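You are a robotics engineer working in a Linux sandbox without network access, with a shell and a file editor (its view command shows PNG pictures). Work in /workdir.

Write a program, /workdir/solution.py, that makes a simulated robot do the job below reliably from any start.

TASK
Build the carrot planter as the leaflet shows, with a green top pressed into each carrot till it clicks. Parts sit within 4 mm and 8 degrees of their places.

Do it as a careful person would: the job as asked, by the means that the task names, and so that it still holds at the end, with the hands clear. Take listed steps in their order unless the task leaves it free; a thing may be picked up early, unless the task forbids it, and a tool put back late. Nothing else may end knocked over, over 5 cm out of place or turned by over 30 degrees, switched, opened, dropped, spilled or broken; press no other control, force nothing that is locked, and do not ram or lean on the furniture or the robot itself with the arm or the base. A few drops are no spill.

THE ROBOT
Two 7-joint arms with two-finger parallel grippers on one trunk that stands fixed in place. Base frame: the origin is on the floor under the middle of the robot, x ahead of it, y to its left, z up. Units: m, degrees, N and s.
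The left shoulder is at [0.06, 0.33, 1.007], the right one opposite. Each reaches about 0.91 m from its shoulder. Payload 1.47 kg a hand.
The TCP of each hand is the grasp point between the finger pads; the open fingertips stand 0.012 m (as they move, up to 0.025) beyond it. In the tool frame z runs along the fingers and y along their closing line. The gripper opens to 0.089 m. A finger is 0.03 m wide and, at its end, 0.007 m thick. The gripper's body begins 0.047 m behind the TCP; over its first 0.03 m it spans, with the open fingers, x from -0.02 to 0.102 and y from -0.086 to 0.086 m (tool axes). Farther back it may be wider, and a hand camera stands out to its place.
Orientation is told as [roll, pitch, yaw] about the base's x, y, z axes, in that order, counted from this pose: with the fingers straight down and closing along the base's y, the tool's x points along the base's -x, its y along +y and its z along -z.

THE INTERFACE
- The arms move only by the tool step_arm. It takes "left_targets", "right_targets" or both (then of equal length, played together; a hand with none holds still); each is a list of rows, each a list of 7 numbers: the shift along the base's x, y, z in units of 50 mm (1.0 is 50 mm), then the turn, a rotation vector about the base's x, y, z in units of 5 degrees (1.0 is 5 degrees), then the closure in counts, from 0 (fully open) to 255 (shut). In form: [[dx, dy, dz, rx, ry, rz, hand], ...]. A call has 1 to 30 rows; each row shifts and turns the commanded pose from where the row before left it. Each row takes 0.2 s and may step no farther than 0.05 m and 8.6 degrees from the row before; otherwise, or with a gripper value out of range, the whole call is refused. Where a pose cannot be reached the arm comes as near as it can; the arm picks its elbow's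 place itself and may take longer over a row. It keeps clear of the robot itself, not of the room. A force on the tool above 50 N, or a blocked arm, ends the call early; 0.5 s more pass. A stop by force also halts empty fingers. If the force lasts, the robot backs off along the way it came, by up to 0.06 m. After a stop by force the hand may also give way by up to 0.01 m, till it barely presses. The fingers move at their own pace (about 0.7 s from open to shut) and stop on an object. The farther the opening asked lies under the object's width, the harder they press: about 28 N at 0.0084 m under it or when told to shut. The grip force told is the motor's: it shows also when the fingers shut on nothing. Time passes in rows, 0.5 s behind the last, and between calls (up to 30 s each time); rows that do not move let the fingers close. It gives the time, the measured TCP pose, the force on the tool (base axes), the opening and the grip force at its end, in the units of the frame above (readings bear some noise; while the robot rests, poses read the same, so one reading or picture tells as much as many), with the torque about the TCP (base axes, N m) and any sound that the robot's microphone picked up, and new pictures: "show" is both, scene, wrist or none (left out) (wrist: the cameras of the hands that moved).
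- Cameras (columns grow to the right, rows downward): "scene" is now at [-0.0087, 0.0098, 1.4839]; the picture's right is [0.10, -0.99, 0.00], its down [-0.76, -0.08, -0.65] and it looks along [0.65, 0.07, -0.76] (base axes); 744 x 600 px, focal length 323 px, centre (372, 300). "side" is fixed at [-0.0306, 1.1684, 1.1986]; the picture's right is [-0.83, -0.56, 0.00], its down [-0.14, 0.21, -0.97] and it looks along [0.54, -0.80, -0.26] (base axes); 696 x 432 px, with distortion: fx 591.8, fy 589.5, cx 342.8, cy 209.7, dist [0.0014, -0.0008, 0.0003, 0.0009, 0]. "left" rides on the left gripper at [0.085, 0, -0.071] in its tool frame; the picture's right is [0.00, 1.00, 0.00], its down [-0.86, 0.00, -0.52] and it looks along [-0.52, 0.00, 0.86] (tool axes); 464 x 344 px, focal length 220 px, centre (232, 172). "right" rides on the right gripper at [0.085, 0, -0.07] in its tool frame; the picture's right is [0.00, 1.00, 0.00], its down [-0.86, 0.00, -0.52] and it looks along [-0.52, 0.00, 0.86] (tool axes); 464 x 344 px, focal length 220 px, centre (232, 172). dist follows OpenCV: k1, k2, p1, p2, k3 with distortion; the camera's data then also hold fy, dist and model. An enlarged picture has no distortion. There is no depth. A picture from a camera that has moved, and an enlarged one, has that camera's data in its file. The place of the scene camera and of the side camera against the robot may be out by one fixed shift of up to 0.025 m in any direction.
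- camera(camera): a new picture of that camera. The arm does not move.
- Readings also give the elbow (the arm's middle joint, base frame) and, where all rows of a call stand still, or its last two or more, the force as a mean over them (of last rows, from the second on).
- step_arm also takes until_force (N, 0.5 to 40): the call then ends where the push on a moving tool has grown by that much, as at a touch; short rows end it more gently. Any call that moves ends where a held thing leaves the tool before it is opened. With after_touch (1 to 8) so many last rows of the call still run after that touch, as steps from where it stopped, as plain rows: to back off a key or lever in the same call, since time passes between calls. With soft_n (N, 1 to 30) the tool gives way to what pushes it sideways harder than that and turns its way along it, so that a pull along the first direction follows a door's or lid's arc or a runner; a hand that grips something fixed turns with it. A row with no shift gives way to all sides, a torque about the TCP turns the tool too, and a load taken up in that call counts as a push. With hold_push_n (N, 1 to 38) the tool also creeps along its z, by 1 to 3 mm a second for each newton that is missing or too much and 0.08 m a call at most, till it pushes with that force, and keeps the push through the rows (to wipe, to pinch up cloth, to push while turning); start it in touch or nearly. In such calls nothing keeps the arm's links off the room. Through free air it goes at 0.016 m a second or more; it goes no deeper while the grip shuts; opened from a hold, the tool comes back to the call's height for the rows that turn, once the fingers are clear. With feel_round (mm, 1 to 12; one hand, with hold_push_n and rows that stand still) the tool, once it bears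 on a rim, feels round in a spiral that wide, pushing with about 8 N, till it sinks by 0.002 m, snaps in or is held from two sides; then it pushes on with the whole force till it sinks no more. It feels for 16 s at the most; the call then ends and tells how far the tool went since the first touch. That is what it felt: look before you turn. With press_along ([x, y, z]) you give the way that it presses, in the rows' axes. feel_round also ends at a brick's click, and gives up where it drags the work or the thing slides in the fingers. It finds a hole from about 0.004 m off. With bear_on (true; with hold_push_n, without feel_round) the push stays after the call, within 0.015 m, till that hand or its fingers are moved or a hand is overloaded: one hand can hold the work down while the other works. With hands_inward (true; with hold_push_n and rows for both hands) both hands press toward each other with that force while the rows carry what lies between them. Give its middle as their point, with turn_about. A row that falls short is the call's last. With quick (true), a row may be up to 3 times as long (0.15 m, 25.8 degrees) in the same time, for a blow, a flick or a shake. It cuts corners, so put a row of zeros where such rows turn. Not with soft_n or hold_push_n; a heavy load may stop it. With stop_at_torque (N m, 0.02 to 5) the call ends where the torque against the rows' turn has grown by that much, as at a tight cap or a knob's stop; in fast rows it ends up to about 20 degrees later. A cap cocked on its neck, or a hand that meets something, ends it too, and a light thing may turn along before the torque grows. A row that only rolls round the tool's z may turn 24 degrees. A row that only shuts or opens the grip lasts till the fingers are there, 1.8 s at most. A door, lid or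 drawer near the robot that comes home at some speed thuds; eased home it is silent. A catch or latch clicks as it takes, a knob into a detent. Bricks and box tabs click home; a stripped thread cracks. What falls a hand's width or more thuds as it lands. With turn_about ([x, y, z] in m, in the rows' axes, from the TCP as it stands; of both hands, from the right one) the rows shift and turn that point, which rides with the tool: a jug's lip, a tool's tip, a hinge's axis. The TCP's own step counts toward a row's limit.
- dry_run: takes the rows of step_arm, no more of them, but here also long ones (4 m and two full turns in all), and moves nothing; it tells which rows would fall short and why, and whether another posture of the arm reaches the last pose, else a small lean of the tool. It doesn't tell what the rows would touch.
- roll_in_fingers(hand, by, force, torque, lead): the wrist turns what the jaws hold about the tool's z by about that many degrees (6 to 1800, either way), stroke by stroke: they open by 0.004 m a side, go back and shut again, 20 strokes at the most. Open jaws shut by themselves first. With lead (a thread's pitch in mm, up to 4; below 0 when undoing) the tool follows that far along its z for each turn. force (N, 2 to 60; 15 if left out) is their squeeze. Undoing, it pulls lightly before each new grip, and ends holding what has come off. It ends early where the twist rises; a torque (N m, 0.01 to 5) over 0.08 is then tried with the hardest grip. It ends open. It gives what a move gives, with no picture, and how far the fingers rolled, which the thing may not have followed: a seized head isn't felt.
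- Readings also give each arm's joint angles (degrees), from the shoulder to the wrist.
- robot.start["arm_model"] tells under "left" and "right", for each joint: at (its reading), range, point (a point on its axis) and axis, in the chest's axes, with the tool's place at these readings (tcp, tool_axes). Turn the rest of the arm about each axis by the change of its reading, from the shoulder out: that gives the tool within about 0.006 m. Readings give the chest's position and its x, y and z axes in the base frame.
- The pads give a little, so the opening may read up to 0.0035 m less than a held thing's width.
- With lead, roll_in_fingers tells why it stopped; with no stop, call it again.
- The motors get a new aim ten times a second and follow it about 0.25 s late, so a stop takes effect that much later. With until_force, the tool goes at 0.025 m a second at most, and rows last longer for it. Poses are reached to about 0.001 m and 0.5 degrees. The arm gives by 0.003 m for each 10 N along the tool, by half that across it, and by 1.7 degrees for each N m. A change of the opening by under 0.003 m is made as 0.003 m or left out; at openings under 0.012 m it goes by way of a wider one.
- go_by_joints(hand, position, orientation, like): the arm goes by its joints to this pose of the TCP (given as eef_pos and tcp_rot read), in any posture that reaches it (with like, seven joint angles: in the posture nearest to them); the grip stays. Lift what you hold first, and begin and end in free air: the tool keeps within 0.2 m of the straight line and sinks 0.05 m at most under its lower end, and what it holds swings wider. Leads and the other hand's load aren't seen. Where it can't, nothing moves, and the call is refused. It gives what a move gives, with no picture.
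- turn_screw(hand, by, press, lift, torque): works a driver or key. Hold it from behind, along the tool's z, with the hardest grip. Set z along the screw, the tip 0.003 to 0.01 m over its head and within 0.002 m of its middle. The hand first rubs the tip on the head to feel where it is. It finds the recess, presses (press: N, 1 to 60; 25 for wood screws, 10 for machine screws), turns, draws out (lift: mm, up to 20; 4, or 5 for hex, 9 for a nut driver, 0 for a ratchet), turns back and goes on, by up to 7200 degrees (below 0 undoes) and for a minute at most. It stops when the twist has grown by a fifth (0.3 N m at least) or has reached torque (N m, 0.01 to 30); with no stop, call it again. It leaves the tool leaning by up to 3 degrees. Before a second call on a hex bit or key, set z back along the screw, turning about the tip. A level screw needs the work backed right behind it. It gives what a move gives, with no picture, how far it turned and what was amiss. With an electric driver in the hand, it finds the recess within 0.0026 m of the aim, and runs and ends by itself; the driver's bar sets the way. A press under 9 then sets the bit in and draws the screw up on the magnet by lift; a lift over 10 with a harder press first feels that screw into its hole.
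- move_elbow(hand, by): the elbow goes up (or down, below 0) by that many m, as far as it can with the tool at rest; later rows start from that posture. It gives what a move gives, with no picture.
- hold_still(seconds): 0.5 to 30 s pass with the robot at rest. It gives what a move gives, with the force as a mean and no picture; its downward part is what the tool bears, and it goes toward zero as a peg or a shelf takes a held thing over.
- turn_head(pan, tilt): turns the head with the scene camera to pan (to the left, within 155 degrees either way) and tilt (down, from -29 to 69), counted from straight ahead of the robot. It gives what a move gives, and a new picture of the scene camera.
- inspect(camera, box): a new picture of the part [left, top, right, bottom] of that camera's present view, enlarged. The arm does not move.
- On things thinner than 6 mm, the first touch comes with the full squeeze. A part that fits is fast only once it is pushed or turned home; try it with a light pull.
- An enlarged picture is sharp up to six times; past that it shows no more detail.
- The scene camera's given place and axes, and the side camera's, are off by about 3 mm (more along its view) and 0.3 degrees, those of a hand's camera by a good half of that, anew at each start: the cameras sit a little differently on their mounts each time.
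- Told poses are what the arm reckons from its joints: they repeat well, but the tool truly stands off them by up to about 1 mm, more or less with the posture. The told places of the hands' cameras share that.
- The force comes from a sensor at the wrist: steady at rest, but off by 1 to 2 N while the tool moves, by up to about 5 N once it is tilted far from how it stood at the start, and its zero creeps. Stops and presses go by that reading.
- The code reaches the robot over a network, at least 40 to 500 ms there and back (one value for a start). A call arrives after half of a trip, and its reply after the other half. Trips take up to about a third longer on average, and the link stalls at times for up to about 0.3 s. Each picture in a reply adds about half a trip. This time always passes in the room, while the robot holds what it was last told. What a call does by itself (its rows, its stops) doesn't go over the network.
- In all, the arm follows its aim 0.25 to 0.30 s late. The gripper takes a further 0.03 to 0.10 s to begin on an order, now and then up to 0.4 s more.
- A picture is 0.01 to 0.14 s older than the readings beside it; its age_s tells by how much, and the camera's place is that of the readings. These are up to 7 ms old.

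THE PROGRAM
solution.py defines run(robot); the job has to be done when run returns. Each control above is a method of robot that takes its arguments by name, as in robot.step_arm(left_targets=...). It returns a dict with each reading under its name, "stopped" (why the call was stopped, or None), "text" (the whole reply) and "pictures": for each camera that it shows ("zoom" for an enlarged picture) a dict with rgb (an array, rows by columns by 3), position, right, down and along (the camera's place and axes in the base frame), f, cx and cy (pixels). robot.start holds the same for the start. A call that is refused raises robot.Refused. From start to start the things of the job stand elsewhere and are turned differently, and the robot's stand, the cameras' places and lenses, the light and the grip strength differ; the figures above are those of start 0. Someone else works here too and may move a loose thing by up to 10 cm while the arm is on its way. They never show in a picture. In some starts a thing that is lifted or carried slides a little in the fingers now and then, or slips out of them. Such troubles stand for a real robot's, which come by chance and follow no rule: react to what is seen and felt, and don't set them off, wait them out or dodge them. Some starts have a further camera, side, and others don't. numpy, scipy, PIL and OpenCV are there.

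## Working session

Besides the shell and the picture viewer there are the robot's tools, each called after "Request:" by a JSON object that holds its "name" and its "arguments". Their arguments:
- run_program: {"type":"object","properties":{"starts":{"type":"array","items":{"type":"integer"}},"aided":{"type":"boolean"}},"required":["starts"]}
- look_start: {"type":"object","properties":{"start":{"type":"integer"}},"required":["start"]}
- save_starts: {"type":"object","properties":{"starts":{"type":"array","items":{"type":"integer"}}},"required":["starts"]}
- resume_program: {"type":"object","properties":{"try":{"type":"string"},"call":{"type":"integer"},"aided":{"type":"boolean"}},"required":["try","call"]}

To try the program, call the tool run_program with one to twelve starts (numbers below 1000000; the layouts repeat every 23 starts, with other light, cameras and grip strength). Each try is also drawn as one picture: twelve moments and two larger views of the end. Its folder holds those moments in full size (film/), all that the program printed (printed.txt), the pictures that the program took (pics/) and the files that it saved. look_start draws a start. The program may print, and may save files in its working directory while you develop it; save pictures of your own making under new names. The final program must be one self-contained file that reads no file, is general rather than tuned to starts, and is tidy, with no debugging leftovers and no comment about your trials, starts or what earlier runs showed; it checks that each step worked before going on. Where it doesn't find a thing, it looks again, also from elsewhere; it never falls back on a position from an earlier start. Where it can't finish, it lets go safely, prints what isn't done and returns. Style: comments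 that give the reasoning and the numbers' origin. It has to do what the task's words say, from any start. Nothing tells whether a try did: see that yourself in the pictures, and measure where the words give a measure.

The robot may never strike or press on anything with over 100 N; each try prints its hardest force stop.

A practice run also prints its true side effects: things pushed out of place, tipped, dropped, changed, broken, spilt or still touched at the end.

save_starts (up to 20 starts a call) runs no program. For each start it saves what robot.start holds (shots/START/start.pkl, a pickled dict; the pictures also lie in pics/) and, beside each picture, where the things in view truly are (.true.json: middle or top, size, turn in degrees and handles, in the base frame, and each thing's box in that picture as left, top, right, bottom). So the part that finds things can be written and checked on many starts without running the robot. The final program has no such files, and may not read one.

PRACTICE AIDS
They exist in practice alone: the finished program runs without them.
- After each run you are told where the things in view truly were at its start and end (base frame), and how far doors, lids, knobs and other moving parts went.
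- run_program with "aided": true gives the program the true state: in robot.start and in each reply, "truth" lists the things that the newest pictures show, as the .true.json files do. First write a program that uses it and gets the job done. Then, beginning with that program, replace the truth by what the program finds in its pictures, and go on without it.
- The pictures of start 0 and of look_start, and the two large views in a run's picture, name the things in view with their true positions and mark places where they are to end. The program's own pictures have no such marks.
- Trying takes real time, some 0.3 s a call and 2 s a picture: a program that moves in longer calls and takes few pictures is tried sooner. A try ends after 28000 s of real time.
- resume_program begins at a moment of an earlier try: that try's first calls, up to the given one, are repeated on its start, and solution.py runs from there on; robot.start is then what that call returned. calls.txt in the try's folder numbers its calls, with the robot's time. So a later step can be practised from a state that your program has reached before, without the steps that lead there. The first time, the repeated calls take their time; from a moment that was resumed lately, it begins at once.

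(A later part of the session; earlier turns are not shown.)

```bash
cd /workdir && cat runs/037_start40/printed.txt | cut -c1-220 | head -150; wc -l src/*
```

```text
34 side panel [-92.  -0.  28.] r w6 d13.0 o0 tilt 20>20 az90 slide 0 cost 5.4 52.6
  [41] seen 2v 37/46 side panel [-91.2  -0.1   0.6] tilt 1.0 share 0.96 moved [-0.2 -0.  -0.1] [-0.1  0.  -0.1] err [-0.07 -0.1  -0.85] 0
  [44] short by [ 0.3  0.4 -0.1] [ 0.1 -0.1  0.3] [0. 0. 0.]
  [45] gripped 6.1 6 [-0.1  0.1  0.4]
  [46] lifted 6.1
  [53] in hand 3v 1 side panel [ 25.7  20.1 109.6] tilt 0.2 share 0.87 moved [-0.1  0.2 -0.3] [ 0.  -0.1  0.3] err [-0.79  0.13 -0.9 ] 0
  [57] in hand 3v 1 side panel [25.8 20.  85. ] tilt 0.2 share 0.88 moved [ 0.  -0.2 -0.2] [0.  0.  0.1] err [-0.68  0.05 -1.47] 0
  [61] ENTER True [0. 0.] -4.55 0.1
  [63] down 0.08 0.0 [-0.2  0.1  0.9]
  [68] seen 3v 24/79 side panel [27.2 20.  16.7] tilt 1.1 share 0.87 moved [ 1.2 -0.   0.7] [-0.  -1.1 -0.1] err [ 0.31 -0.96 -0.79] 0
68 side panel [-137.   -0.   28.] l w6 d13.0 o-0 tilt 11>10 az-90 slide 0 cost 4.3 141.6
  [75] seen 2v 39/42 side panel [-135.2   -0.1    1. ] tilt 3.7 share 0.94 moved [-0.3 -0.   0.1] [-0.2 -0.  -0.2] err [ 0.74 -0.41 -0.55] 0
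  [78] short by [-0.1  0.3  0.5] [-0.1  0.3 -0.1] [0. 0. 0.]
  [79] gripped 6.1 6 [-2.7  0.   0.3]
  [80] lifted 6.1
  [88] in hand 3v 1 side panel [-26.5  19.6 110.8] tilt 0.4 share 0.69 moved [ 1.3 -0.1  0.2] [ 0.  -0.2  0.3] err [-0.89 -0.47 -0.69] 0
  [92] in hand 3v 1 side panel [-25.2  19.6  84.5] tilt 0.4 share 0.84 moved [ 0.7 -0.2 -0.5] [-0.3 -0.1 -0.2] err [-0.6  -0.25 -1.  ] 0
  [94] ENTER True [0. 0.] -3.85 -0.0
  [96] down 0.45 0.0 [ 0.  -0.   0.8]
  [101] seen 3v 53/84 side panel [-24.6  19.9  16.4] tilt 1.0 share 0.84 moved [ 1.4 -0.1  0.4] [-0.1 -1.  -0.1] err [-0.38  1.   -1.02] 0
101 end panel [-130.  330.   28.] l w6 d5.0 o0 tilt 1>0 az-0 slide 26 cost 12.7 204.2
  [106] seen 2v 46/47 end panel [-129.8  330.3    0.2] tilt 0.1 share 0.99 moved [-0.1  0.3 -0.6] [ 0.   0.7 -0.1] err [-0.91 -0.19 -1.28] 0
  [109] short by [ 0.4  0.2 -0.4] [ 0.1 -0.2  0.3] [0. 0. 0.]
  [110] gripped 6.1 6 [ 0.2 -0.1 -0. ]
  [111] lifted 6.1
  [122] in hand 3v 1 end panel [ -0.  143.1 109.7] tilt 0.1 share 0.87 moved [-0.2  0.3 -0.1] [-0.  -0.2 -0. ] err [-0.27  0.49 -0.73] 0
  [126] in hand 3v 1 end panel [  0.4 142.5  85.1] tilt 0.2 share 0.85 moved [ 0.1 -0.2 -0. ] [-0.  -0.1 -0. ] err [-0.94 -0.14 -1.34] 0
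  [130] ENTER True [0. 0.] -4.27 0.3
  [132] down 25.83 25.71 [ 0.2 -0.2 -0. ]
  [136] seen 2v 8/43 end panel [ -0.2 142.6  16.2] tilt 0.4 share 0.76 moved [-0.2 -0.4  0.2] [-0.   0.4 -0.2] err [-1.22 -0.1  -1.3 ] 0
136 end panel [-130.  250.   28.] l w6 d5.0 o-0 tilt 30>30 az-0 slide 29 cost 17.8 267.1
  [145] seen 2v 42/49 end panel [-129.6  250.3    0.2] tilt 0.4 share 0.98 moved [-0.5  0.  -0.6] [-0.3  1.1 -0. ] err [-0.54 -0.07 -1.27] 0
  [148] short by [-0.3  0.2  0.2] [-0.   0.2  0.4] [0. 0. 0.]
  [149] gripped 6.1 6 [-0.   0.4  0.1]
  [150] lifted 6.1
  [159] in hand 3v 1 end panel [   0.2 -103.2  110. ] tilt 0.4 share 0.86 moved [ 0.5 -0.1  0.2] [-0.1 -0.4 -0. ] err [-0.55  0.56 -1.48] 0
  [163] in hand 3v 1 end panel [  -0.1 -103.3   85.1] tilt 0.5 share 0.86 moved [-0.3 -0.3  0.4] [-0.   0.4 -0. ] err [-0.4   0.52 -1.33] 0
  [164] ENTER True [0. 0.] -4.29 0.2
  [166] down 28.4 28.57 [-0.3 -0.   0.1]
  [169] seen 1v -1/6 end panel [   0.1 -102.7   16.3] tilt 0.7 share 0.76 moved [0.1 0.3 0.3] [ 0.7 -0.2  0.1] err [-0.48 -0.26 -1.12] 0
169 soil board [-202.   -0.   16.] l w58 d8.0 o0 tilt 10>10 az-90 slide 0 cost 6.6 329.0
  [176] seen 2v 84/103 soil board [-202.1    0.1   12. ] tilt 0.1 share 1.00 moved [-0.1  0.2 -0.2] [ 0.1 -0.   0. ] err [-0.26 -0.58 -1.53] 0
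  [179] short by [-0.   0.2 -0.5] [-0.3 -0.3  0.1] [0. 0. 0.]
  [180] gripped 57.9 58 [-1.6  1.   4. ]
  [181] lifted 57.9
  [190] in hand 3v 1 soil board [ -0.1  19.2 109.3] tilt 0.6 share 0.93 moved [ 0.2 -0.9  0.4] [-0.1  0.3  0. ] err [-0.41 -0.23 -1.15] 0
  [194] in hand 3v 1 soil board [ 0.4 20.  85.2] tilt 0.3 share 0.90 moved [-0.1 -0.2 -0.4] [ 0.1  0.1 -0. ] err [ 0.08 -0.43 -1.26] 0
  [197] ENTER True [0. 0.] -4.02 0.3
  [199] down -0.33 0.0 [-0.5  0.5  3.5]
  [204] seen 3v 35/119 soil board [ 0.2 20.5 70.1] tilt 0.8 share 0.88 moved [0.2 0.5 0.1] [0.  0.8 0.1] err [-0.06  0.09 -1.37] 0
204 carrot [-86. 382.  13.] l w29 d5.0 o0 tilt 59>30 az0 slide 0 cost 9.1 388.9
  [209] seen 2v 66/78 carrot [-88.6 332.3   8.6] tilt 85.6 share 0.97 moved [ 0.2 -0.1 -0.5] [ 0.4 -0.1  0.1] err [-1.18 -0.05 -1.06] 85
  [212] short by [ 0.4 -0.2  0.2] [-0.1 -0.1 -0.1] [0. 0. 0.]
  [213] gripped 28.8 29 [ 0.  -0.1 -0.1]
  [214] lifted 28.8
  [221] in hand 3v 1 carrot [  0.   17.8 105.3] tilt 1.7 share 0.84 moved [-0.  -3.1 -0.4] [-2.  -0.3 -0.1] err [ 0.26 -0.13 -1.18] 2
  [225] in hand 3v 1 carrot [-0.1 20.5 80.8] tilt 0.1 share 0.83 moved [-0.6 -0.3  0. ] [-0.2 -0.  -0. ] err [-0.53  0.05 -1.64] 0
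  [226] ENTER True [0. 0.] -4.39 -0.3
  [228] down 0.41 0.0 [0.4 0.4 0.7]
  [233] seen 3v 34/51 carrot [ 0.7 20.6  8.3] tilt 0.2 share 0.90 moved [0.7 0.6 0.3] [ 0.  -0.2  0.3] err [-0.78  0.12 -1.18] 0
233 carrot [-213.  217.   13.] l w29 d5.0 o0 tilt 39>50 az30 slide 2 cost 9.7 444.5
  [239] seen 2v 65/82 carrot [-257.1  193.9    9.3] tilt 85.8 share 0.98 moved [ 0.1  0.3 -0.4] [ 0.  -0.1  0. ] err [-1.4  -0.61 -0.6 ] 85
  [242] short by [-0.4  0.8  0.1] [-0.1  0.1  0. ] [0. 0. 0.]
  [243] gripped 28.5 29 [0.3 0.3 0.2]
  [244] lifted 28.5
  [251] in hand 3v 1 carrot [ -0.4 -23.  105. ] tilt 0.7 share 0.78 moved [-0.5 -1.2 -0.4] [-0.7 -0.5  0.1] err [-0.6   0.15 -1.41] 1
  [254] in hand 2v 1 carrot [ -0.  -21.5  80.4] tilt 0.1 share 0.75 moved [ 0.4  0.9 -0. ] [ 0.2 -0.1 -0. ] err [-0.71  0.08 -1.06] 0
  [258] ENTER True [0. 0.] -4.37 -0.1
  [260] down 2.34 2.4 [-0.3  0.3 -0.3]
  [265] seen 3v 7/38 carrot [ -0.  -22.3   8. ] tilt 0.7 share 0.73 moved [-0.  -0.3  0. ] [-0.6  0.5  0.1] err [-0.38 -0.18 -1.44] 0
265 carrot [-213.  273.   13.] l w29 d5.0 o0 tilt 58>30 az-75 slide 0 cost 10.8 501.1
  [271] seen 2v 66/78 carrot [-240.1  231.8    8.8] tilt 85.6 share 0.94 moved [0.  0.3 0.1] [-0.2  0.1 -0. ] err [-0.8  -0.27 -0.89] 85
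  [274] short by [0.3 0.1 0.1] [ 0.2  0.2 -0. ] [1.5 0.  0. ]
  [275] gripped 28.5 29 [ 0.4 -0.3  0.7]
  [276] lifted 28.5
  [285] in hand 3v 1 carrot [  0.3  61.1 106.7] tilt 0.4 share 0.81 moved [-0.1  0.3 -0.2] [-0.1  0.3  0.3] err [ 0.69 -0.4  -0.77] 1
  [289] in hand 3v 1 carrot [-0.1 62.3 81.2] tilt 0.2 share 0.82 moved [-0.6  0.4 -0. ] [-0.1  0.4  0.1] err [ 0.21 -0.11 -1.27] 0
  [290] ENTER True [0. 0.] -4.21 0.3
  [292] down 0.23 0.0 [-0.2 -0.1  0.5]
  [297] seen 3v 35/60 carrot [ 0.2 62.5  8. ] tilt 0.1 share 0.82 moved [0.2 0.5 0. ] [ 0.1 -0.   0.3] err [-0.69 -0.17 -1.42] 0
297 SHOVE carrot [ 12. 403.  13.] by [-65.  32.   0.] t32 turn 37 c10 562.1
  [302] seen 2v 46/65 carrot [-37.2 401.5   8.8] tilt 85.7 share 1.00 moved [ 0.2  0.2 -0.3] [ 0.  -0.1 -0. ] err [-1.51  0.43 -0.93] 85
  [304] short by [ 0.2 -0.5 -0.1] [ 0.3 -0.1  0.1]
  [308] laid carrot [-56.3 397.9   7.8] tilt 85.2 share 1.00 moved [0. 0. 0.] [0. 0. 0.] err [-0.77 -0.34 -1.54] 86
  [308]    off [13. 60.]
308 SHOVE carrot [ -7. 401.  12.] by [29. 54.  0.] t0 turn 39 c9 619.8
  [312] seen 2v 37/46 carrot [-57.3 397.5   8.1] tilt 85.6 share 0.99 moved [-1.  -0.4  0.3] [0.  0.3 0.2] err [-1.71 -0.53 -1.47] 86
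  [314] short by [-0.1 -0.  -0. ] [-0.1  0.2 -0.1]
   TEXT 316 ['heard: thud, thud, thud']
Setback: the carrot isn't seen where it was left
  [349] stock carrot [  5. 422.  12.] False
349 ASIDE carrot [  5. 422.  12.] l w26 d6.0 o0 tilt 25>5 az166 slide 0 cost 10.9 724.6
  [356] seen 2v -77/77 carrot [-36.1 450.7   7.8] tilt 85.2 share 0.00 moved [0. 0. 0.] [0. 0. 0.] err
Setback: the carrot is not where it was
  [381] stock carrot [  5. 422.  12.] False
381 SHOVE carrot [136. 347.   5.] by [ 72. -45.   0.] t41 turn 63 c20 804.4
  [386] seen 2v 74/76 carrot [134.  396.8   0.5] tilt 85.4 share 0.93 moved [ 0.2  0.2 -0.1] [-0.1 -0.   0. ] err [-0.67  0.1  -0.26] 85
  [388] short by [-0.3 -0.1  0.4] [ 0.2  0.2 -0.2]
  [392] laid carrot [194.6 351.2  -0.2] tilt 85.4 share 1.00 moved [0. 0. 0.] [0. 0. 0.] err [-0.54  0.52 -0.95] 86
  [392]    off [ 5.8 14.2]
392 carrot [147. 338.   4.] l w29 d5.0 o-0 tilt 26>60 az-75 slide 5 cost 9.4 861.1
  [397] seen 2v 54/63 carrot [194.  351.5  -0.2] tilt 85.3 share 0.94 moved [-0.6  0.3 -0.1] [-0.   0.2  0.2] err [-1.06  0.63 -0.88] 86
  [400] short by [-0.5 -0.1  0.4] [ 0.3  0.  -0.1] [0. 0. 0.]
  [401] gripped 28.5 29 [ 0.1 -0.2  0.1]
  [402] lifted 28.5
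  [410] in hand 3v 1 carrot [  0.9 104.1 105.5] tilt 0.3 share 0.85 moved [ 0.9 -0.3 -0.4] [ 0.1 -0.2  0.5] err [ 0.16  0.49 -0.22] 0
  [414] in hand 3v 1 carrot [ -0.6 103.7  81. ] tilt 0.4 share 0.85 moved [-0.5 -0.2  0.3] [-0.1  0.2 -0.1] err [ 0.25  0.23 -0.75] 0
  [418] ENTER True [0. 0.] -4.52 0.6
  [420] down 4.83 4.8 [ 0.1  0.2 -0.3]
  [425] seen 3v 31/58 carrot [  1.4 103.9   8.1] tilt 0.4 share 0.81 moved [ 1.4 -0.1  0.1] [ 0.  -0.4 -0. ] err [-0.42  0.28 -0.68] 0
Setback: no carrot is seen that can be taken
  [452] stock carrot False False
Setback: no carrot is seen that can be taken
  [480] stock carrot False False
Setback: no carrot is seen that can be taken
  [507] stock carrot False False
Setback: no carrot is seen that can be taken
  [536] stock carrot False False
Setback: no carrot is seen that can be taken
  [566] stock carrot False False
Setback: no carrot is seen that can be taken
  [591] stock carrot False False
Setback: no carrot is seen that can be taken
Traceback (most recent call last):
  File "solution.py", line 2273, in run
    else: _run(robot)
          ~~~~^^^^^^^
  File "solution.py", line 2156, in run
    build(rig)
    ~~~~~^^^^^
  File "solution.py", line 2113, in build
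    take_stock(rig, min(setbacks / 3, 1))
    ~~~~~~~~~~^^^^^^^^^^^^^^^^^^^^^^^^^^^
  File "solution.py", line 2286, in take_stock
    if STOCKS[0] > 9: raise RuntimeError("limit")
                      ^^^^^^^^^^^^^^^^^^^^^^^^^^^
RuntimeError: limit

calls 591 real in calls 952 cpu 247
                                                                                                                                                                                                                            
   160 src/10_geometry.py
   141 src/20_arm.py
   233 src/30_models.py
   417 src/40_vision.py
   341 src/50_rig.py
   119 src/55_find.py
   400 src/60_plan.py
   351 src/70_job.py
  2162 total
```

```bash
cd /workdir && cat src/70_job.py
```

```text
# ----------------------------------------------------------------------------------------------------------
# Taking a part and putting it in
# ----------------------------------------------------------------------------------------------------------

# The wrist's force reading errs by up to 2 N in motion, so this is the lightest touch that can be told.
TOUCH = 2.5
# Holes and grooves catch a part from just under 1 mm off. A miss is mostly due to the arm's scatter, so the
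# middle is tried several times, and only then spots around it.
AROUND = np.vstack([np.zeros((5, 3)), circle(0, 0, 0.8, 0, 6)[[0, 3, 1, 4, 2, 5]], circle(0, 0, 1.8, 0, 12)[1::2]])


def settle(rig, hand, T):
    if not rig.glide(hand, T, 5, until_force=8):
        raise Setback(f"the {hand} hand met something")


def go_to(rig, hand, chain, opening):
    """Takes a hand, with its jaws set, to the first of some postures."""
    rig.make_room(hand, chain)
    rig.jaws(hand, opening)
    rig.travel(hand, chain[0])


def look_again(rig, hand, part):
    """A last close look before a part is touched, since someone may have moved it."""
    points = apply(part.T, part.kind.points)
    expected = raised(part.T, max(0, np.max(ground(points, -3) - points[:, 2])))
    if not recognise(rig, part, look_at(rig, (hand, "scene"), points), spread((2, 2, 0.5), (1, 1, 4)), expected):
        part.doubtful = True
        raise Setback(f"the {part.kind.name} is not where it was")


def look_after(rig, hand, part, expected):
    """Finds how a part has come to lie that the hand has just left."""
    views = look_at(rig, (hand, "scene"), apply(expected, part.kind.points))
    found = search(part.kind, views, rig.others(part), [expected])
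    part.T = expected if found is None else found
    if found is None:
        raise Setback(f"the {part.kind.name} isn't seen where it was left")
    note("laid", part, part.T, 1); say("   off", np.round(difference(part.T, expected), 1))


def shove(rig, move):
    """Nudges a part out of a corner with the shut fingertips. A part this light slides with well under 5 N."""
    part, hand, planned, tip = move.part, move.hand, move.part.T, apply(move.start, fingertip(0) * EZ)
    go_to(rig, hand, move.chain, 0)
    look_again(rig, hand, part)
    start = pose((apply(part.T @ inv(planned), tip) - tip) * (1, 1, 0)) @ move.start
    settle(rig, hand, backed(start, 35))
    rig.glide(hand, start, 1.6, until_force=TOUCH)
    say("short by", (inv(start) @ rig.tool(hand))[:3, 3].round(1), rig.force(hand).round(1))
    if difference(rig.tool(hand), start)[0] < 3:
        rig.glide(hand, pose(move.stroke) @ start, 2.5, until_force=5)
    settle(rig, hand, backed(pose(-5 * unit(move.stroke)) @ rig.aim(hand), APPROACH))
    look_after(rig, hand, part, move.goal)


def take(rig, move):
    """Grasps and lifts the part. Returns False, with nothing touched, if a closer look calls for another grasp."""
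    part, hand, pinch = move.part, move.hand, move.pinch
    go_to(rig, hand, np.vstack(move.chains), pinch.width + 2 * pinch.play)
    look_again(rig, hand, part)
    lying = levelled(part) @ move.turn
    # The grasp may shift a little on the pads if the hand has more room so, or has met something.
    shifts = np.array(list(itertools.product((0, -1.5, 1.5), (0, -0.7, 0.7, -1.4, 1.4), (0, -1))))
    tools = lying @ move.grasp @ pose(shifts)
    costs = tightness(tools, pinch.width, pinch.play, rig.scenery(part)) + np.abs(shifts) @ (0.6, 0.9, 1.2)
    if costs.min() == np.inf:
        return False
    settle(rig, hand, backed(tools[costs.argmin()], 30))
    for _ in range(3):
        tool = tools[costs.argmin()]
        settle(rig, hand, backed(tool, 22))
        unloaded = rig.force(hand)
        rig.glide(hand, tool, 1.6, until_force=TOUCH)
        say("short by", (inv(tool) @ rig.tool(hand))[:3, 3].round(1), rig.force(hand).round(1), shifts[costs.argmin()])
        if difference(rig.tool(hand), tool)[0] < 3:
            break
        away = (tools - tool)[:, :2, 3]
        costs += 4 * ramp(np.linalg.norm(away, axis=1), 2, 0.5) - away @ (rig.force(hand) - unloaded)[:2]
    else:
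        raise Setback(f"the fingers met something on their way to the {part.kind.name}")
    rig.jaws(hand, 0)
    say("gripped", rig.opening(hand), pinch.width, rig.force(hand).round(1))
    # The pads give by up to 3.5 mm.
    if not max(EMPTY, pinch.width - 4.5) < rig.opening(hand) < pinch.width + 3:
        rig.jaws(hand, pinch.width + 2 * pinch.play)
        raise Setback(f"the jaws haven't closed well on the {part.kind.name}")
    rig.held[hand], rig.snapped, move.origin = (part, inv(rig.tool(hand)) @ lying), False, lying
    if not rig.glide(hand, raised(tool, LIFT), 5, until_force=20):
        raise Setback(f"the {part.kind.name} is stuck")
    say("lifted", rig.opening(hand))
    if gaps(part.solids, KIT.solids) < 3:
        rig.lower(hand, -30, 5, until_force=20)
    return True


def measure(rig, move, slack):
    """Finds how the part sits in the hand, if it has shifted by about `slack`; else by searching more widely.

    It may slide along the pads and turn about their closing line. Flat faces can't rock between them.
    """
    part, hand = move.part, move.hand
    views = look_at(rig, CAMERAS, apply(part.T, part.kind.points))
    R, pivot, results = np.kron(np.eye(2), rig.tool(hand)[:3, :3]), apply(part.T, move.pinch.spot), []
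    for size in (slack, 3 * slack, 7):
        rock = 0.15 if move.pinch.flat else size
        prior = R @ spread((size, 0.5, size), (rock, 2.5 * size, rock)) @ R.T
        results.append(fit(part.kind, part.T, views, rig.scenery(part), prior, pivot))
        if results[-1][2] > 0.65:
            break
    T, _, share = max(results, key=lambda result: result[2])
    note(f"in hand {len(views)}v {len(results)}", part, T, share)
    if share < 0.4:
        raise Setback(f"the {part.kind.name} can't be made out in the hand")
    part.T, rig.held[hand] = T, (part, inv(rig.tool(hand)) @ T)
    if part.kind is TOP:
        # A carrot stands loosely, so its hole is measured in the same views.
        carrot = rig.occupant(PLACES[CARROT][[place is move.place for place in PLACES[TOP]].index(True)])
        T, _, share = fit(CARROT, carrot.place, views, rig.scenery(carrot), spread((1, 1, 0.5), 0.6))
        say("   crown", apply(T, 100 * EZ).round(1), share)
        if share > 0.5:
            move.goal = pose(apply(T, 100 * EZ) - 10 * EZ, move.goal[:3, :3])


def enter(rig, move, offset):
    """Lowers the part into its place by feel. Returns False if it meets something on the way."""
    part, hand, entry = move.part, move.hand, HANDLING[move.part.kind].entry
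    goal, seat = pose(offset) @ move.goal, rig.held[hand][1]
    heights = part.kind.corners @ goal[2, :3]
    foot = part.kind.corners[heights < heights.min() + 0.5]

    def height():
        return (part.T - goal)[2] @ np.append(foot.mean(0), 1)

    rig.trim(hand, raised(goal, entry + 2) @ inv(seat), apply(seat, foot))
    unloaded = rig.force(hand)[2]
    free = rig.lower(hand, height() - entry + 4.5, 0.6, until_force=TOUCH)
    say("ENTER", free, offset[:2].round(1), height() - entry, rig.force(hand)[2] - unloaded)
    if not free or rig.force(hand)[2] > unloaded + 1.2:
        return False
    # If the hand goes all the way down, it aims a little deeper, in order to feel the bottom.
    for force in (4, 8):
        if height() < move.slide + 6 or rig.glide(hand, raised(goal, move.slide + 4) @ inv(seat), 3, until_force=force):
            rig.glide(hand, raised(goal, move.slide or -3) @ inv(seat), 0.8, until_force=force)
        say("down", height(), move.slide, rig.force(hand).round(1))
        if height() < move.slide + 3.5:
            return True
    return False


def let_go(rig, hand, release):
    """Opens each finger by `release` and draws the hand back."""
    rig.held.clear()
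    rig.jaws(hand, rig.opening(hand) + 1 + 2 * release)
    settle(rig, hand, backed(rig.aim(hand), APPROACH))


def put(rig, move):
    """Carries the part to its place and lowers it in, while the free hand watches from the side."""
    part, hand, handling = move.part, move.hand, HANDLING[move.part.kind]
    rig.travel(hand, move.chains[1][2])
    # The hand's own camera tells least about what lies square to the closing line.
    closing, mouth = rig.tool(hand)[:3, 1], move.place[:3, 3] + handling.entry * EZ
    rig.aim_camera(OTHER[hand], mouth + np.outer((3, HOVER), EZ), 260,
                   lambda outward: 6 * (1 - np.abs(outward @ closing)), (part,))
    measure(rig, move, 2.5)
    snapshot(rig)
    for offset in AROUND:
        for _ in range(3):
            if np.max(difference(inv(rig.held[hand][1]), move.grasp)) > 2.5:
                adapt(rig, move)
                say("adapted", move.slide)
            above = raised(pose(offset) @ move.goal, handling.entry + 3)
            if difference(above, part.T)[1] > 20:
                rig.lower(hand, -10, 5)
                rig.travel(hand, move.chains[1][2])
            rig.glide(hand, above @ inv(rig.held[hand][1]), 4, until_force=4)
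            measure(rig, move, 0.8)
            if np.max(difference(above, part.T)) < 2.5:
                break
        if difference(above, part.T)[0] > 6:
            raise Setback(f"something is in the way of the {part.kind.name}")
        if enter(rig, move, offset):
            break
        rig.lower(hand, part.middle[2] - apply(above, part.kind.middle)[2], 5)
    else:
        raise Setback(f"the {part.kind.name} doesn't go in")
    let_go(rig, hand, handling.release)
    part.T = move.goal
    confirm(rig, part, look_at(rig, CAMERAS, apply(part.T, part.kind.points)), move.goal)


def set_down(rig, hand, tool, release):
    """Lowers the hand toward a pose until the part touches, and lets go."""
    if rig.glide(hand, raised(tool, 12), 5, until_force=4):
        rig.glide(hand, tool, 1.6, until_force=TOUCH)
    let_go(rig, hand, release)


def lay(rig, move):
    """Puts the part down on a free spot and looks how it has come to lie."""
    part, hand = move.part, move.hand
    rig.travel(hand, move.chains[1][2])
    set_down(rig, hand, raised(move.goal @ move.grasp, move.slide), 4)
    look_after(rig, hand, part, move.goal)


def press(rig, top):
    """Takes a top by its faces, which turns it into line, and pushes on its collar with the fingertips."""
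    # The jaws must close across the planter, so the hand can only lean along it. Until the click, the collar ends
    # 15 mm above the place, and the fingertips have to pass over it.
    R = np.vstack(rot(EX, np.arange(-40, 41, 10))[:, None] @ [axes(-EZ, side * EY) for side in (-1, 1)])
    heights = 18 + 7 * np.abs(R[:, 1, 2] / R[:, 2, 2])
    tools, obstacles = backed(top.place @ pose(heights[:, None] * EZ, R), fingertip(8)), rig.scenery(top)
    costs, options = tightness(tools, 8, 17, obstacles) + tightness(tools, 8, 0, obstacles), []
    for hand, i in itertools.product(HANDS, np.flatnonzero(costs < np.inf)):
        chain, cost = way_cost(rig, hand, tools[i], 10, 42, obstacles, rig.joints(hand))
        options.append((costs[i] + cost + len(top.tries) * RANDOM.random(), hand, tools[i], chain))
    cost, hand, tool, chain = min(options, key=lambda option: option[0], default=(np.inf,) * 4)
    if cost == np.inf:
        raise Setback("no hand can press the top")
    top.tries.append((hand, None))
    say("press", hand, cost, angle(tool[:3, 2], -EZ))
    go_to(rig, hand, chain, 42)
    settle(rig, hand, tool)
    rig.jaws(hand, 0)
    if not 4 < rig.opening(hand) < 11:
        top.place, top.doubtful = None, rig.opening(hand) < EMPTY
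        raise Setback(f"the jaws shut to {rig.opening(hand):.0f} mm on the top")
    # The arm is springy, so the push grows by a few newtons a step, to beyond the 35 N that a push fit may need.
    # It also bends sideways under the load, which is evened out by giving way to the sideways force.
    unloaded, push = rig.force(hand), np.zeros(3)
    for _ in range(25):
        if rig.snapped or push[2] > 39:
            top.clicked = True
            break
        rig.glide(hand, pose([*(0.3 * push[:2]), -2.5]) @ rig.aim(hand), 1.3)
        push = rig.force(hand) - unloaded
        say("push", rig.opening(hand), (rig.tool(hand) - tool)[:3, 3].round(1), push.round(1))
    rig.glide(hand, pose(np.append(tool[:2, 3], rig.tool(hand)[2, 3]), tool[:3, :3]), 3)
    let_go(rig, hand, 4)
    confirm(rig, top, look_at(rig, CAMERAS, apply(top.place, TOP.points)), top.place)
    if not top.clicked:
        raise Setback("the top hasn't clicked home")


# ----------------------------------------------------------------------------------------------------------
# The job
# ----------------------------------------------------------------------------------------------------------

def withdraw(rig, hand):
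    """Brings a hand out into free air: upward if it holds a part, else opened and the way that has most room."""
    if hand in rig.held:
        for _ in range(5):
            if gaps(rig.held[hand][0].solids, rig.scenery(rig.held[hand][0])) < 12:
                rig.lower(hand, -20, 5, until_force=20)
        return
    if rig.closure[hand] == 255:
        rig.jaws(hand, rig.opening(hand) + 7)
    tool, solids = rig.tool(hand), hand_solids(rig.opening(hand))
    if gaps(placed(tool, solids), rig.scenery()) < 15:
        ways = np.array([np.linspace(tool, end, 6) for end in (backed(tool, APPROACH), raised(tool, APPROACH))])
        rig.glide(hand, ways[gaps(placed(ways, solids), rig.scenery(), 1).sum(1).argmax(), -1], 5, until_force=15)


def free_hands(rig, move):
    """After a setback: a part that is still held goes back to where it was taken from."""
    for hand in HANDS:
        withdraw(rig, hand)
    if rig.held:
        rig.travel(move.hand, move.chains[0][2])
        set_down(rig, move.hand, move.origin @ inv(rig.held[move.hand][1]), move.pinch.play)


def loose_tops(rig):
    return [part for part in rig.parts if part.kind is TOP and part.place is not None and not part.clicked]


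def check_planter(rig):
    """Takes the hands away and looks whether the tops and the sign still stand in their places."""
    for hand in HANDS:
        rig.rest(hand)
    views = [rig.photograph("scene", rectangle(0, -30, 40, 150, 110))]
    for part in rig.parts:
        if part.kind in (TOP, SIGN):
            # One view tells little about depth, so the fit may hardly move the part: it is there or it isn't.
            confirm(rig, part, views, part.T, 0.3)


def build(rig):
    """Does one step after the other. After any setback it frees the hands and looks at everything afresh."""
    move, setbacks, unsure = None, 0, True
    unsure = UNSURE or not RESUME  # dev
    # The 16 parts take about 25 moves, counting those that are laid aside first.
    for _ in range(100):
        try:
            if unsure:
                free_hands(rig, move)
                if setbacks > 24:
                    return
                take_stock(rig, min(setbacks / 3, 1))
                unsure = False
            snapshot(rig)
            for top in loose_tops(rig):
                press(rig, top)
                snapshot(rig)
            if not open_places(rig):
                check_planter(rig)
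                return
            kind = open_places(rig)[0][0]
            move = choose(rig, kind)
            if not move:
                for part in rig.parts:
                    part.tries.clear()
                raise Setback(f"no {kind.name} is seen that can be taken")
            announce(rig, move)
            move.part.tries.append((move.hand, move.pinch))
            if isinstance(move, Shove):
                shove(rig, move)
            elif take(rig, move):
                (lay if move.place is None else put)(rig, move)
            else:
                continue
            move.part.tries.clear()
        except Setback as setback:
            print(f"Setback: {setback}")
            unsure, setbacks = True, setbacks + 1


def clear_away(rig):
    """Sets down what is still held, on whatever is under it, and folds the arms up."""
    for hand in list(rig.held):
        rig.lower(hand, rig.tool(hand)[2, 3] - TABLE_Z, 3, until_force=TOUCH)
        let_go(rig, hand, 4)
    for hand in HANDS:
        rig.rest(hand)


def run(robot):
    rig = Rig(robot, [Part(kind, pose(SLOTS[kind][i]) if kind in SLOTS else None)
                      for kind, places in PLACES.items() for i in range(len(places))])
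    try:
        find_kit(rig)
        build(rig)
        clear_away(rig)
    except Setback as setback:
        print(f"Stopped: {setback}")
    undone = [f"{kind.name} not put in" for kind, _ in open_places(rig)]
    undone += ["top not pressed home"] * len(loose_tops(rig))
    print("Not done: " + ", ".join(undone) if undone else "The planter is built.")
```

```bash
cd /workdir && cat src/60_plan.py
```

```text
# ----------------------------------------------------------------------------------------------------------
# Choosing a grasp that suits both where a part lies and where it is to go
# ----------------------------------------------------------------------------------------------------------

# The hand comes in along its fingers from this far, lifts a part by this much, and halts this far over a mouth.
APPROACH, LIFT, HOVER = 55.0, 50.0, 28.0


class Pinch:
    """All the ways of closing the jaws across one spot of a part, as tool poses in the part's frame.

    The hand may swing round the closing line, and the spot may lie on the pads at several depths behind the
    fingertips and offsets from their middle. `cost` tells how unwelcome the pinch is, `play` how much wider
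    the jaws stand on each side as they come. A `rough` pinch only serves to bring the part into the open; in a
    `flat` one the part can't rock between the pads.
    """

    def __init__(self, spot, closing, width, depths, offsets=(0,), cost=0.0, play=5.0, rough=False, flat=False):
        self.spot, self.width, self.play, self.rough, self.flat = np.array(spot, float), width, play, rough, flat
        swing, depth, offset = np.array(list(itertools.product(range(36), depths, offsets)), float).T
        R = rot(closing, 10 * swing) @ axes(closing, EY if abs(closing[0]) > 0.5 else EX)[:, [1, 2, 0]]
        on_pad = np.column_stack([offset, 0 * offset, fingertip(width) - depth])
        self.grasps = pose(self.spot - np.einsum("nij,nj->ni", R, on_pad), R).reshape(36, -1, 4, 4)
        self.costs = (cost + 8 / depth + (offset / 8) ** 2).reshape(36, -1)


class Handling:
    """How a kind of part is handled.

    `turns` leave it as good as before, `entry` is how deep it goes into its place, `slide` how much of that
    it may slide on its own where the fingers can't follow, and `release` how far each finger then opens.
    """

    def __init__(self, pinches, turns, entry, slide, release):
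        self.pinches, self.turns = pinches, turns
        self.entry, self.slides, self.release = entry, np.linspace(0, slide, int(slide / 3) + 2), release


def top_pinches():
    """A top goes in held across its leaves or by their faces.

    Where it is hemmed in, it is first brought out: by a slanting pinch on the leaves, by its length, across
    its collar, or by the collar's rim, which is all that stands above a lying top's faces. The pads' friction
    of 0.5 holds up to 26 degrees off the line between their touching points. The slants stay well within
    that, or the top would be squeezed out like a pip.
    """
    depths, offsets = (2, 3.5, 5), (-11, -6, 0, 6, 11)
    rough = functools.partial(Pinch, play=3, rough=True)
    return ([Pinch((0, 0, 45), EY, 32, depths + (9,), offsets, play=3), Pinch((0, 0, 38), EX, 8, (12,), flat=True)]
            + [rough((0, slant / 20, 40), rot(EX, slant) @ EY, 33, depths, (-4, 0, 4), cost=2) for slant in (-18, 18)]
            + [rough((0, 0, 30), rot(EX, slant) @ EZ, 60, depths, (-6, 0, 6), cost=4) for slant in (-10, 0, 10)]
            + [rough((0, 0, 11.5), EY, 14, depths, (-11, 11), cost=4)]
            + [rough((x, 0, 11.5), EZ, 3, (3,), offsets, cost=6, play=4.5) for x in (-6.2, 6.2)])


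# With the corner of its pads, a slanting hand still gets at the edges of a board that lies flat.
TO_CORNER = (-12.5, -7, 0, 7, 12.5)
HANDLING = {
    SIDE_PANEL: Handling([Pinch((0, y, 40), EX, 6, (13,), cost=abs(y) / 20, play=7, flat=True) for y in (0, 40)]
                         + [Pinch((0, y, 27), EZ, 54, (2, 6), TO_CORNER, 8 + y / 20, rough=y > 40)
                            for y in (0, 40, 100)],
                         SIDE_PANEL.same, POST_Z - BASE_Z, 52, 4),
    END_PANEL: Handling([Pinch((0, 0, 49), EX, 6, (5,), play=6, flat=True),
                         Pinch((0, 0, 46), EY, 38.8, (2, 6), TO_CORNER, cost=6, play=4),
                         Pinch((0, 0, 27), EZ, 54, (2, 6), TO_CORNER, cost=6, play=4, rough=True),
                         Pinch((0, 10, 27), EX, 6, (8,), cost=2, flat=True, rough=True)],
                        END_PANEL.same, POST_Z - BASE_Z, 40, 4),
    SOIL: Handling([Pinch((0, y, 4), EX, 58, (3, 8), cost=y / 15, flat=True, rough=y > 42) for y in (0, 42, 100)],
                   SOIL.same, 12, 6, 4),
    CARROT: Handling([Pinch((0, 0, 86), EY, 29, (5, 10), (-8, 0, 8), play=4)]
                     + [Pinch((0, 0, z), EY, width, (3, 6), (-10, 0, 10), 3 + abs(z - 55) / 20, 3.5, True)
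                        for z, width in ((15, 17.5), (32, 22.5), (50, 26), (88, 29))],
                     pose(R=rot(EZ, np.arange(0, 360, 15))), 70, 12, 2.5),
    TOP: Handling(top_pinches(), TOP.same, 10, 2, 2),
    SIGN: Handling([Pinch((0, 0, 112), EX, 10, (13,), flat=True), Pinch((0, 0, 106), EY, 72, (2, 10), cost=2)]
                   + [Pinch((0, 0, 62), closing, 10, (3, 10), cost=1, flat=True) for closing in (EX, EY)],
                   SIGN.same, SOCKET_Z - BASE_Z, 4, 4)}


def tightness(tools, width, play, obstacles):
    """The cost of putting the hand at each of the poses with its jaws a little open; infinite if it won't fit.

    The first two obstacles are the table and the mat, which the fingertips may all but touch.
    """
    costs = np.full(tools.shape[:-2], np.inf)
    fits = tools[..., 2, 2] < 0.2
    total = angle(tools[fits][:, :3, 2], -EZ) / 20
    for solids, others, least, ample in ((finger_solids(width + 2 * play), obstacles[2:], 0.5, 4),
                                         (palm_solids(width + 2 * play), obstacles, 2, 14),
                                         (finger_solids(width + 2 * play), obstacles[:2], -0.7, -0.6),
                                         (finger_solids(width), obstacles[:2], -0.7, 0.5)):
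        if not fits.any():
            return costs
        gap = gaps(placed(tools[fits], solids), others, ample)
        fits[fits], total = gap > least, (total + 4 * ramp(gap, ample, least) ** 2)[gap > least]
    costs[fits] = total
    return costs


@dataclasses.dataclass
class Move:
    """A way to bring a part to a goal: into a place of the planter or, if `place` is None, onto a free spot.

    The tool goes to `part.T @ turn @ grasp` and later to `slide` above `goal @ grasp`. `chains` are the
    arm's postures at these two ends, as way_cost gives them.
    """
    part: Part
    hand: str
    pinch: Pinch
    turn: np.ndarray
    grasp: np.ndarray
    goal: np.ndarray
    slide: float
    place: np.ndarray
    chains: list
    cost: float
    origin: np.ndarray = None


def backed(T, distance):
    return T @ pose(-distance * EZ)


def levelled(part):
    """The pose to grasp a part by. A lying carrot or top may be rolled about its length; the jaws needn't be."""
    x, y, z = part.T[2, :3]
    if abs(z) < 0.7 and (part.kind is CARROT or part.kind is TOP and abs(y) < 0.17):
        return part.kind.at(part.middle, axes(part.T[:3, 2], np.copysign(1, x) * EZ))
    return part.T


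def reach_cost(rig, hand, tools):
    """A quick guess at how hard the tool poses are to reach."""
    length = stretch(hand, inv(rig.calibration.base) @ tools)
    return np.where(length > 642, np.inf, 4 * ramp(length, 570, 640))


def way_cost(rig, hand, tool, rise, opening, obstacles, near):
    """Postures for the tool's pose, drawn back and raised; and their cost, if the hand is free between them."""
    passed = np.array([T for share in (0.15, 0.35, 0.65, 1)
                       for T in (backed(tool, share * APPROACH), raised(tool, share * rise))])
    # The pose drawn back is reached by go_by_joints, which ends up to 2 mm off.
    room = gaps(placed(passed, hand_solids(opening)), obstacles, 4)
    if room.min() < 0.3 or room[-2] < 3:
        return None, np.inf
    return rig.posture(hand, [backed(tool, APPROACH), tool, raised(tool, rise)], obstacles, near)


def plan(rig, part, goals, place, ignored):
    """The cheapest Move that brings the part to one of the goal poses, or None.

    All grasps are first priced by the room around the hand. The arm's postures take longer to work out, so
    they are priced only for the cheapest grasp of the moment, until one stays the cheapest. The more often
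    a part has been tried, the more chance has a say, and a pinch that has failed twice with one hand is barred.
    """
    handling, obstacles, aside = HANDLING[part.kind], rig.scenery(part, *ignored), place is None
    ends = [levelled(part) @ handling.turns, (np.array(goals)[:, None] @ handling.turns).reshape(-1, 4, 4)]
    slides = (0, 2, 5, 9) if aside else handling.slides
    rises = LIFT, (LIFT if aside else handling.entry + HOVER)
    rows, room, slid, tools = [], [[], []], [], []
    for pinch in handling.pinches:
        if pinch.rough and not aside:
            continue
        palm, fingers = (gaps(placed(pinch.grasps, solids(pinch.width)), part.kind.solids)
                         for solids in (palm_solids, finger_solids))
        costs = np.where((palm > 3) & (fingers > -1.5), pinch.costs, np.inf)
        picks = ends[0][:, None, None] @ pinch.grasps
        chance = min(len(part.tries), 3) * (RANDOM.uniform(1, 3) + RANDOM.uniform(0, 2, (36, 1)))
        costs = costs + chance + tightness(picks, pinch.width, pinch.play, obstacles)
        swings, variants = np.nonzero(costs.min(0) < np.inf)
        puts = ends[1][:, None] @ pinch.grasps[swings, variants]
        put_costs, heights = np.full(puts.shape[:2], np.inf), np.zeros(puts.shape[:2])
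        for slide in slides:
            worth = put_costs > 0.3 * slide
            again = np.full(worth.shape, np.inf)
            again[worth] = tightness(raised(puts[worth], slide), pinch.width, handling.release, obstacles) + 0.3 * slide
            heights[again < put_costs], put_costs = slide, np.minimum(again, put_costs)
        rows += [(pinch, pinch.grasps[s, v], len(tools) + s) for s, v in zip(swings, variants)]
        tools += list(pinch.grasps[:, 0])
        room[0].append(costs[:, swings, variants])
        room[1].append(put_costs)
        slid.append(heights)
    if not rows:
        return None
    room, slid, group = [np.hstack(costs) for costs in room], np.hstack(slid), [row[2] for row in rows]
    # Grasps that differ only by the spot on the pads share their postures.
    guessed = [2.5 + np.array([reach_cost(rig, hand, end[:, None] @ tools) for hand in HANDS]) for end in ends]
    priced, chains = [np.full(guess.shape, np.nan) for guess in guessed], {}
    barred = np.array([[part.tries.count((hand, row[0])) > 1 for row in rows] for hand in HANDS])
    for step in range(250):
        costs = [room[e] + np.where(np.isnan(priced[e]), guessed[e] + 0.04 * step, priced[e])[:, :, group]
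                 for e in (0, 1)]
        totals = np.where(barred, np.inf, costs[0].min(1) + costs[1].min(1))
        h, row = np.unravel_index(totals.argmin(), totals.shape)
        if totals[h, row] == np.inf:
            break
        (pinch, grasp, g), hand, chosen = rows[row], HANDS[h], [cost[h, :, row].argmin() for cost in costs]
        for e, i in enumerate(chosen):
            if np.isnan(priced[e][h, i, g]):
                slide, near = (slid[i, row], chains[0, h, chosen[0], g][2]) if e else (0, rig.joints(hand))
                chains[e, h, i, g], priced[e][h, i, g] = way_cost(
                    rig, hand, raised(ends[e][i] @ grasp, slide), rises[e] - slide,
                    pinch.width + 2 * (handling.release if e else pinch.play), obstacles, near)
                break
        else:
            return Move(part, hand, pinch, handling.turns[chosen[0]], grasp, ends[1][chosen[1]], slid[chosen[1], row],
                        place, [chains[e, h, i, g] for e, i in enumerate(chosen)], totals[h, row])
    return None


def open_spots(rig, part, near):
    """A few free spots near a point to lay a part on, in easy reach and with its upper end toward a shoulder.

    The mat is preferred, for parts stand out better there than on the table's wood.
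    """
    spots = np.pad(grid(np.arange(-225, 40, 15.0), np.arange(-540, 541, 20.0)).reshape(-1, 2), ((0, 0), (0, 1)))
    shoulders = apply(rig.calibration.base, [SHOULDER[hand] for hand in HANDS])
    toward = (shoulders[np.linalg.norm(spots[:, None] - shoulders, axis=2).argmin(1)] - spots)[:, :2]
    lying = part.kind.rests[np.argmin([np.ptp((part.kind.corners @ R.T)[:, 2]) for R in part.kind.rests])]
    chosen = []
    for swerve in (0, -50, 50, -90, 90):
        R = rot(EZ, np.degrees(np.arctan2(toward[:, 1], toward[:, 0])) + swerve) @ lying
        poses = pose(spots - R @ part.kind.middle, R)
        points = part.kind.corners @ R.swapaxes(1, 2) + poses[:, None, :3, 3]
        levels = ground(points + 20 * unit(points - spots[:, None]))
        poses[:, 2, 3] += levels[:, 0] - points[..., 2].min(1)
        room = gaps(placed(poses, part.kind.solids), rig.scenery(part)[2:], 45)
        costs = (np.abs(np.linalg.norm(toward, axis=1) - 500) / 50 + np.linalg.norm(spots - near, axis=1) / 150
                 + 6 * ramp(room, 45, 10) - levels[:, 0] / 2 + RANDOM.uniform(0, 0.3, len(spots)))
        costs[(np.ptp(levels, axis=1) > 0) | (room < 10) | (points[..., 0].min(1) < -250)] = np.inf
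        chosen += [poses[costs.argmin()]] * bool(costs.min() < np.inf)
    return chosen


def cheapest(moves):
    return min(filter(None, moves), key=lambda move: move.cost, default=None)


def plan_in(rig, part, *ignored):
    """The Move that brings a part to the next open place of its kind, or None."""
    place = next(place for kind, place in open_places(rig) if kind is part.kind)
    # A top may go in askew: the jaws that press it home turn it into line.
    return plan(rig, part, place @ pose(R=rot(EZ, np.arange(-45, 46, 15) if part.kind is TOP else [0])), place, ignored)


def plan_aside(rig, part, *ignored):
    """The Move that lays a part on a spot from which it can go in, or None."""
    for near in (part.middle, (-100, MIDDLE_Y, 0)):
        spots = open_spots(rig, part, near)
        move = plan(rig, part, spots, None, ignored) if spots else None
        if move and plan_in(rig, Part(part.kind, move.goal), part):
            return move
    return None


@dataclasses.dataclass
class Shove:
    """A push on a part with the shut fingertips, by `stroke` from the tool pose `start`."""
    part: Part
    hand: str
    start: np.ndarray
    stroke: np.ndarray
    goal: np.ndarray
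    chain: np.ndarray
    cost: float
    pinch = None


def sift(price, costs, *rows):
    """Adds a price to the costs of some rows, and drops those that are then out of the question."""
    costs = costs + price(*rows) if len(costs) else costs
    return [column[costs < np.inf] for column in (costs, *rows)]


def random_pushes(rig, hand, part, obstacles, count=60000):
    """Pushes that meet the part and for which the hand has room: their costs, first tool poses, and strokes."""
    def meets(tools, ways):
        before, after = (gaps(placed(pose(step * unit(ways)) @ tools, finger_solids(0)), part.solids, 3)
                         for step in (0, 15))
        return np.where((before > 2.5) & (after < -1.5), 0, np.inf)

    def room(tools, *more):
        return reach_cost(rig, hand, tools) + tightness(tools, 0, 0, np.concatenate([obstacles, MAT[None], *more]))

    headings = rot(EZ, RANDOM.uniform(0, 360, 3 * count)).reshape(3, -1, 3, 3)
    R, ways = headings[0] @ rot(EY, 180 - 65 * RANDOM.random(count) ** 1.5) @ headings[1], headings[2] @ EX
    tips = apply(part.T, RANDOM.choice(part.kind.skin[0], count)) - 20 * ways + RANDOM.normal(0, (7, 7, 0), (count, 3))
    # The fingertips go nearly down to the ground or, over racks and blocks, only a little below some spot of the part.
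    floor = ground(tips) + RANDOM.uniform(1.5, 4, count)
    floor[::2] = np.maximum(floor, tips[:, 2] - 5)[::2]
    tips[:, 2] = floor + np.abs(R[:, 2, :2]) @ (15.5, 7)
    pushes = np.zeros(count), backed(pose(tips, R), fingertip(0)), ways
    for price in (lambda tools, _: reach_cost(rig, hand, tools), meets, lambda tools, _: room(tools, part.solids)):
        pushes = sift(price, *pushes)
    if not len(pushes[0]):
        return pushes
    # Few poses may be left, so each is tried with many strokes.
    costs, starts, ways = (np.resize(column, (4000, *column.shape[1:])) for column in pushes)
    ways = np.einsum("nij,nj->ni", rot(EZ, RANDOM.normal(0, 40, len(ways))), ways)
    pushes = sift(meets, costs, starts, ways * RANDOM.uniform(20, 35 + part.kind.radius, (len(ways), 1)))
    for share in (1, 0.6, 0.3):
        pushes = sift(lambda tools, strokes: room(pose(share * strokes) @ tools) / 3, *pushes)
    chosen = np.argsort(pushes[0] + RANDOM.uniform(0, 40, len(pushes[0])))[:200]
    return [column[chosen] for column in pushes]


def pushed(part, starts, strokes, obstacles):
    """Where each push leaves a part, and whether it jams on the way.

    In small steps the part slides and swings out of the fingers, which also drag it along a little, and then
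    out of whatever it has met.
    """
    skin, T, worst = part.kind.skin[0], pose(0 * strokes) @ part.T, 0
    near = obstacles[1:][gaps(obstacles[1:, None], part.solids, 150) < 30 + part.kind.radius]
    probes, gyration = circle(0, 0, 3, 0, 8), 0.5 * part.kind.radius
    bedding = depths(apply(part.T, skin), near).clip(min=0) if len(near) else 0
    for share in np.linspace(0, 1, 50):
        tools = inv(pose(share * strokes) @ starts)
        for sunk, allowed, drag in ((lambda points: depths(apply(tools, points), finger_solids(0)), 0, 0.6),
                                    (lambda points: depths(points, near) + 0 * points[..., 0], bedding, 0)):
            points = apply(T, skin)
            deep, centres = (sunk(points) - allowed).clip(min=0), points.mean(1)
            spots = points[np.arange(len(T)), deep.argmax(1)]
            ways = unit(drag * unit(strokes) - unit(sunk(spots[:, None] + probes).clip(min=-9) @ probes))
            levers = np.cross(spots - centres, ways)[:, 2] / gyration
            steps = deep.max(1) / (1 + levers ** 2)
            T = pose(centres + steps[:, None] * ways, spin(2, steps * levers / gyration)) @ pose(-centres) @ T
            worst = np.maximum(worst, deep.max(1))
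    return T, worst > 2 + np.linalg.norm(strokes, axis=1) / 40


def openness(rig, kind, poses, obstacles):
    """For each pose, the mean room around the part and where a hand would be. Being in easy reach counts, too."""
    points, shoulders = apply(poses, kind.points), apply(rig.calibration.base, list(SHOULDER.values()))
    above = points.mean(1)[:, None] + np.vstack([circle(-20, 0, 50, 50, 8), circle(-50, 0, 80, 100, 12)])
    room = sum(np.clip(-depths(spots, obstacles[2:]), 0, 50).mean(1) for spots in (points, above))
    return room - 0.05 * cdist(points.mean(1), shoulders).min(1).clip(min=700)


def plan_shove(rig, hand, part):
    """Of many random pushes, the one after which a part is the easiest to take, or at least lies more openly."""
    obstacles, shoves = rig.scenery(part), []
    costs, starts, strokes = random_pushes(rig, hand, part, obstacles)
    if not len(costs):
        return None
    ends, jams = pushed(part, starts, strokes, obstacles)
    gain = openness(rig, part.kind, ends, obstacles) - openness(rig, part.kind, part.T[None], obstacles)
    ease = 40 - 25 * np.tanh(gain / 8)
    for pinch in HANDLING[part.kind].pinches:
        tools = np.vstack(levelled(part) @ part.kind.same[:, None] @ pinch.grasps[::2, pinch.costs[0].argmin()])
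        now, then = (tightness(T, pinch.width, pinch.play + 3, obstacles) + reach_cost(rig, hand, T)
                     for T in (tools, ends[:, None] @ inv(part.T) @ tools))
        # A grasp that seems to have room already has been found useless.
        ease = np.minimum(ease, np.where(now < np.inf, np.inf, then).min(1) + pinch.costs.min())
    costs += ease + 30 * jams + np.linalg.norm(strokes, axis=1) / 30
    # No part is to get near the table's front edge.
    costs += 20 * ramp(apply(ends, part.kind.points)[..., 0].min(1), -220, -270)
    for i in np.argsort(costs)[:10]:
        end = pose(strokes[i]) @ starts[i]
        way = [backed(starts[i], APPROACH), starts[i], end, backed(end, APPROACH)]
        chain, cost = rig.posture(hand, way, obstacles, rig.joints(hand))
        if cost < np.inf and gaps(placed(np.array(way), hand_solids(0)), obstacles).min() > 0:
            shoves.append(Shove(part, hand, starts[i], strokes[i], ends[i], chain, costs[i] + cost))
    return cheapest(shoves)


def choose(rig, kind):
    """The next Move for a kind of part: straight to its place, else into the open, else a neighbour out of the way."""
    loose = [part for part in rig.parts if part.place is None and part.T is not None]
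    wanted = [part for part in loose if part.kind is kind]

    def near(other, distance):
        return [part for part in wanted if other.kind is not kind and gaps(other.solids, part.solids, 200) < distance]

    return (cheapest(plan_in(rig, part) for part in wanted)
            or cheapest(plan_aside(rig, part) for part in wanted)
            or cheapest(plan_aside(rig, other) for other in loose
                        if any(plan_aside(rig, part, other) for part in near(other, 150)))
            or cheapest(plan_shove(rig, hand, part) for hand in HANDS for part in (wanted * 3)[:5])
            or cheapest(plan_aside(rig, other) for other in loose if near(other, 40)))


def adapt(rig, move):
    """Works out the end of a Move anew for the way in which the part really sits in the hand."""
    handling, obstacles = HANDLING[move.part.kind], rig.scenery(move.part)
    goals, slides = move.goal @ handling.turns, handling.slides
    tools = pose(slides[:, None] * EZ) @ goals[:, None] @ inv(rig.held[move.hand][1])
    costs = tightness(tools, move.pinch.width, handling.release, obstacles) + 0.3 * slides
    for i in sorted(range(len(goals)), key=lambda i: difference(goals[i], move.goal)[1]):
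        j = costs[i].argmin()
        if costs[i, j] < np.inf:
            chain, cost = way_cost(rig, move.hand, tools[i, j], handling.entry + HOVER - slides[j],
                                   move.pinch.width + 2 * handling.release, obstacles, rig.joints(move.hand))
            if cost < np.inf:
                move.goal, move.slide, move.chains[1] = goals[i], slides[j], chain
                move.grasp = inv(rig.held[move.hand][1])
                return
    raise Setback(f"the {move.part.kind.name} sits too awry in the fingers")
```

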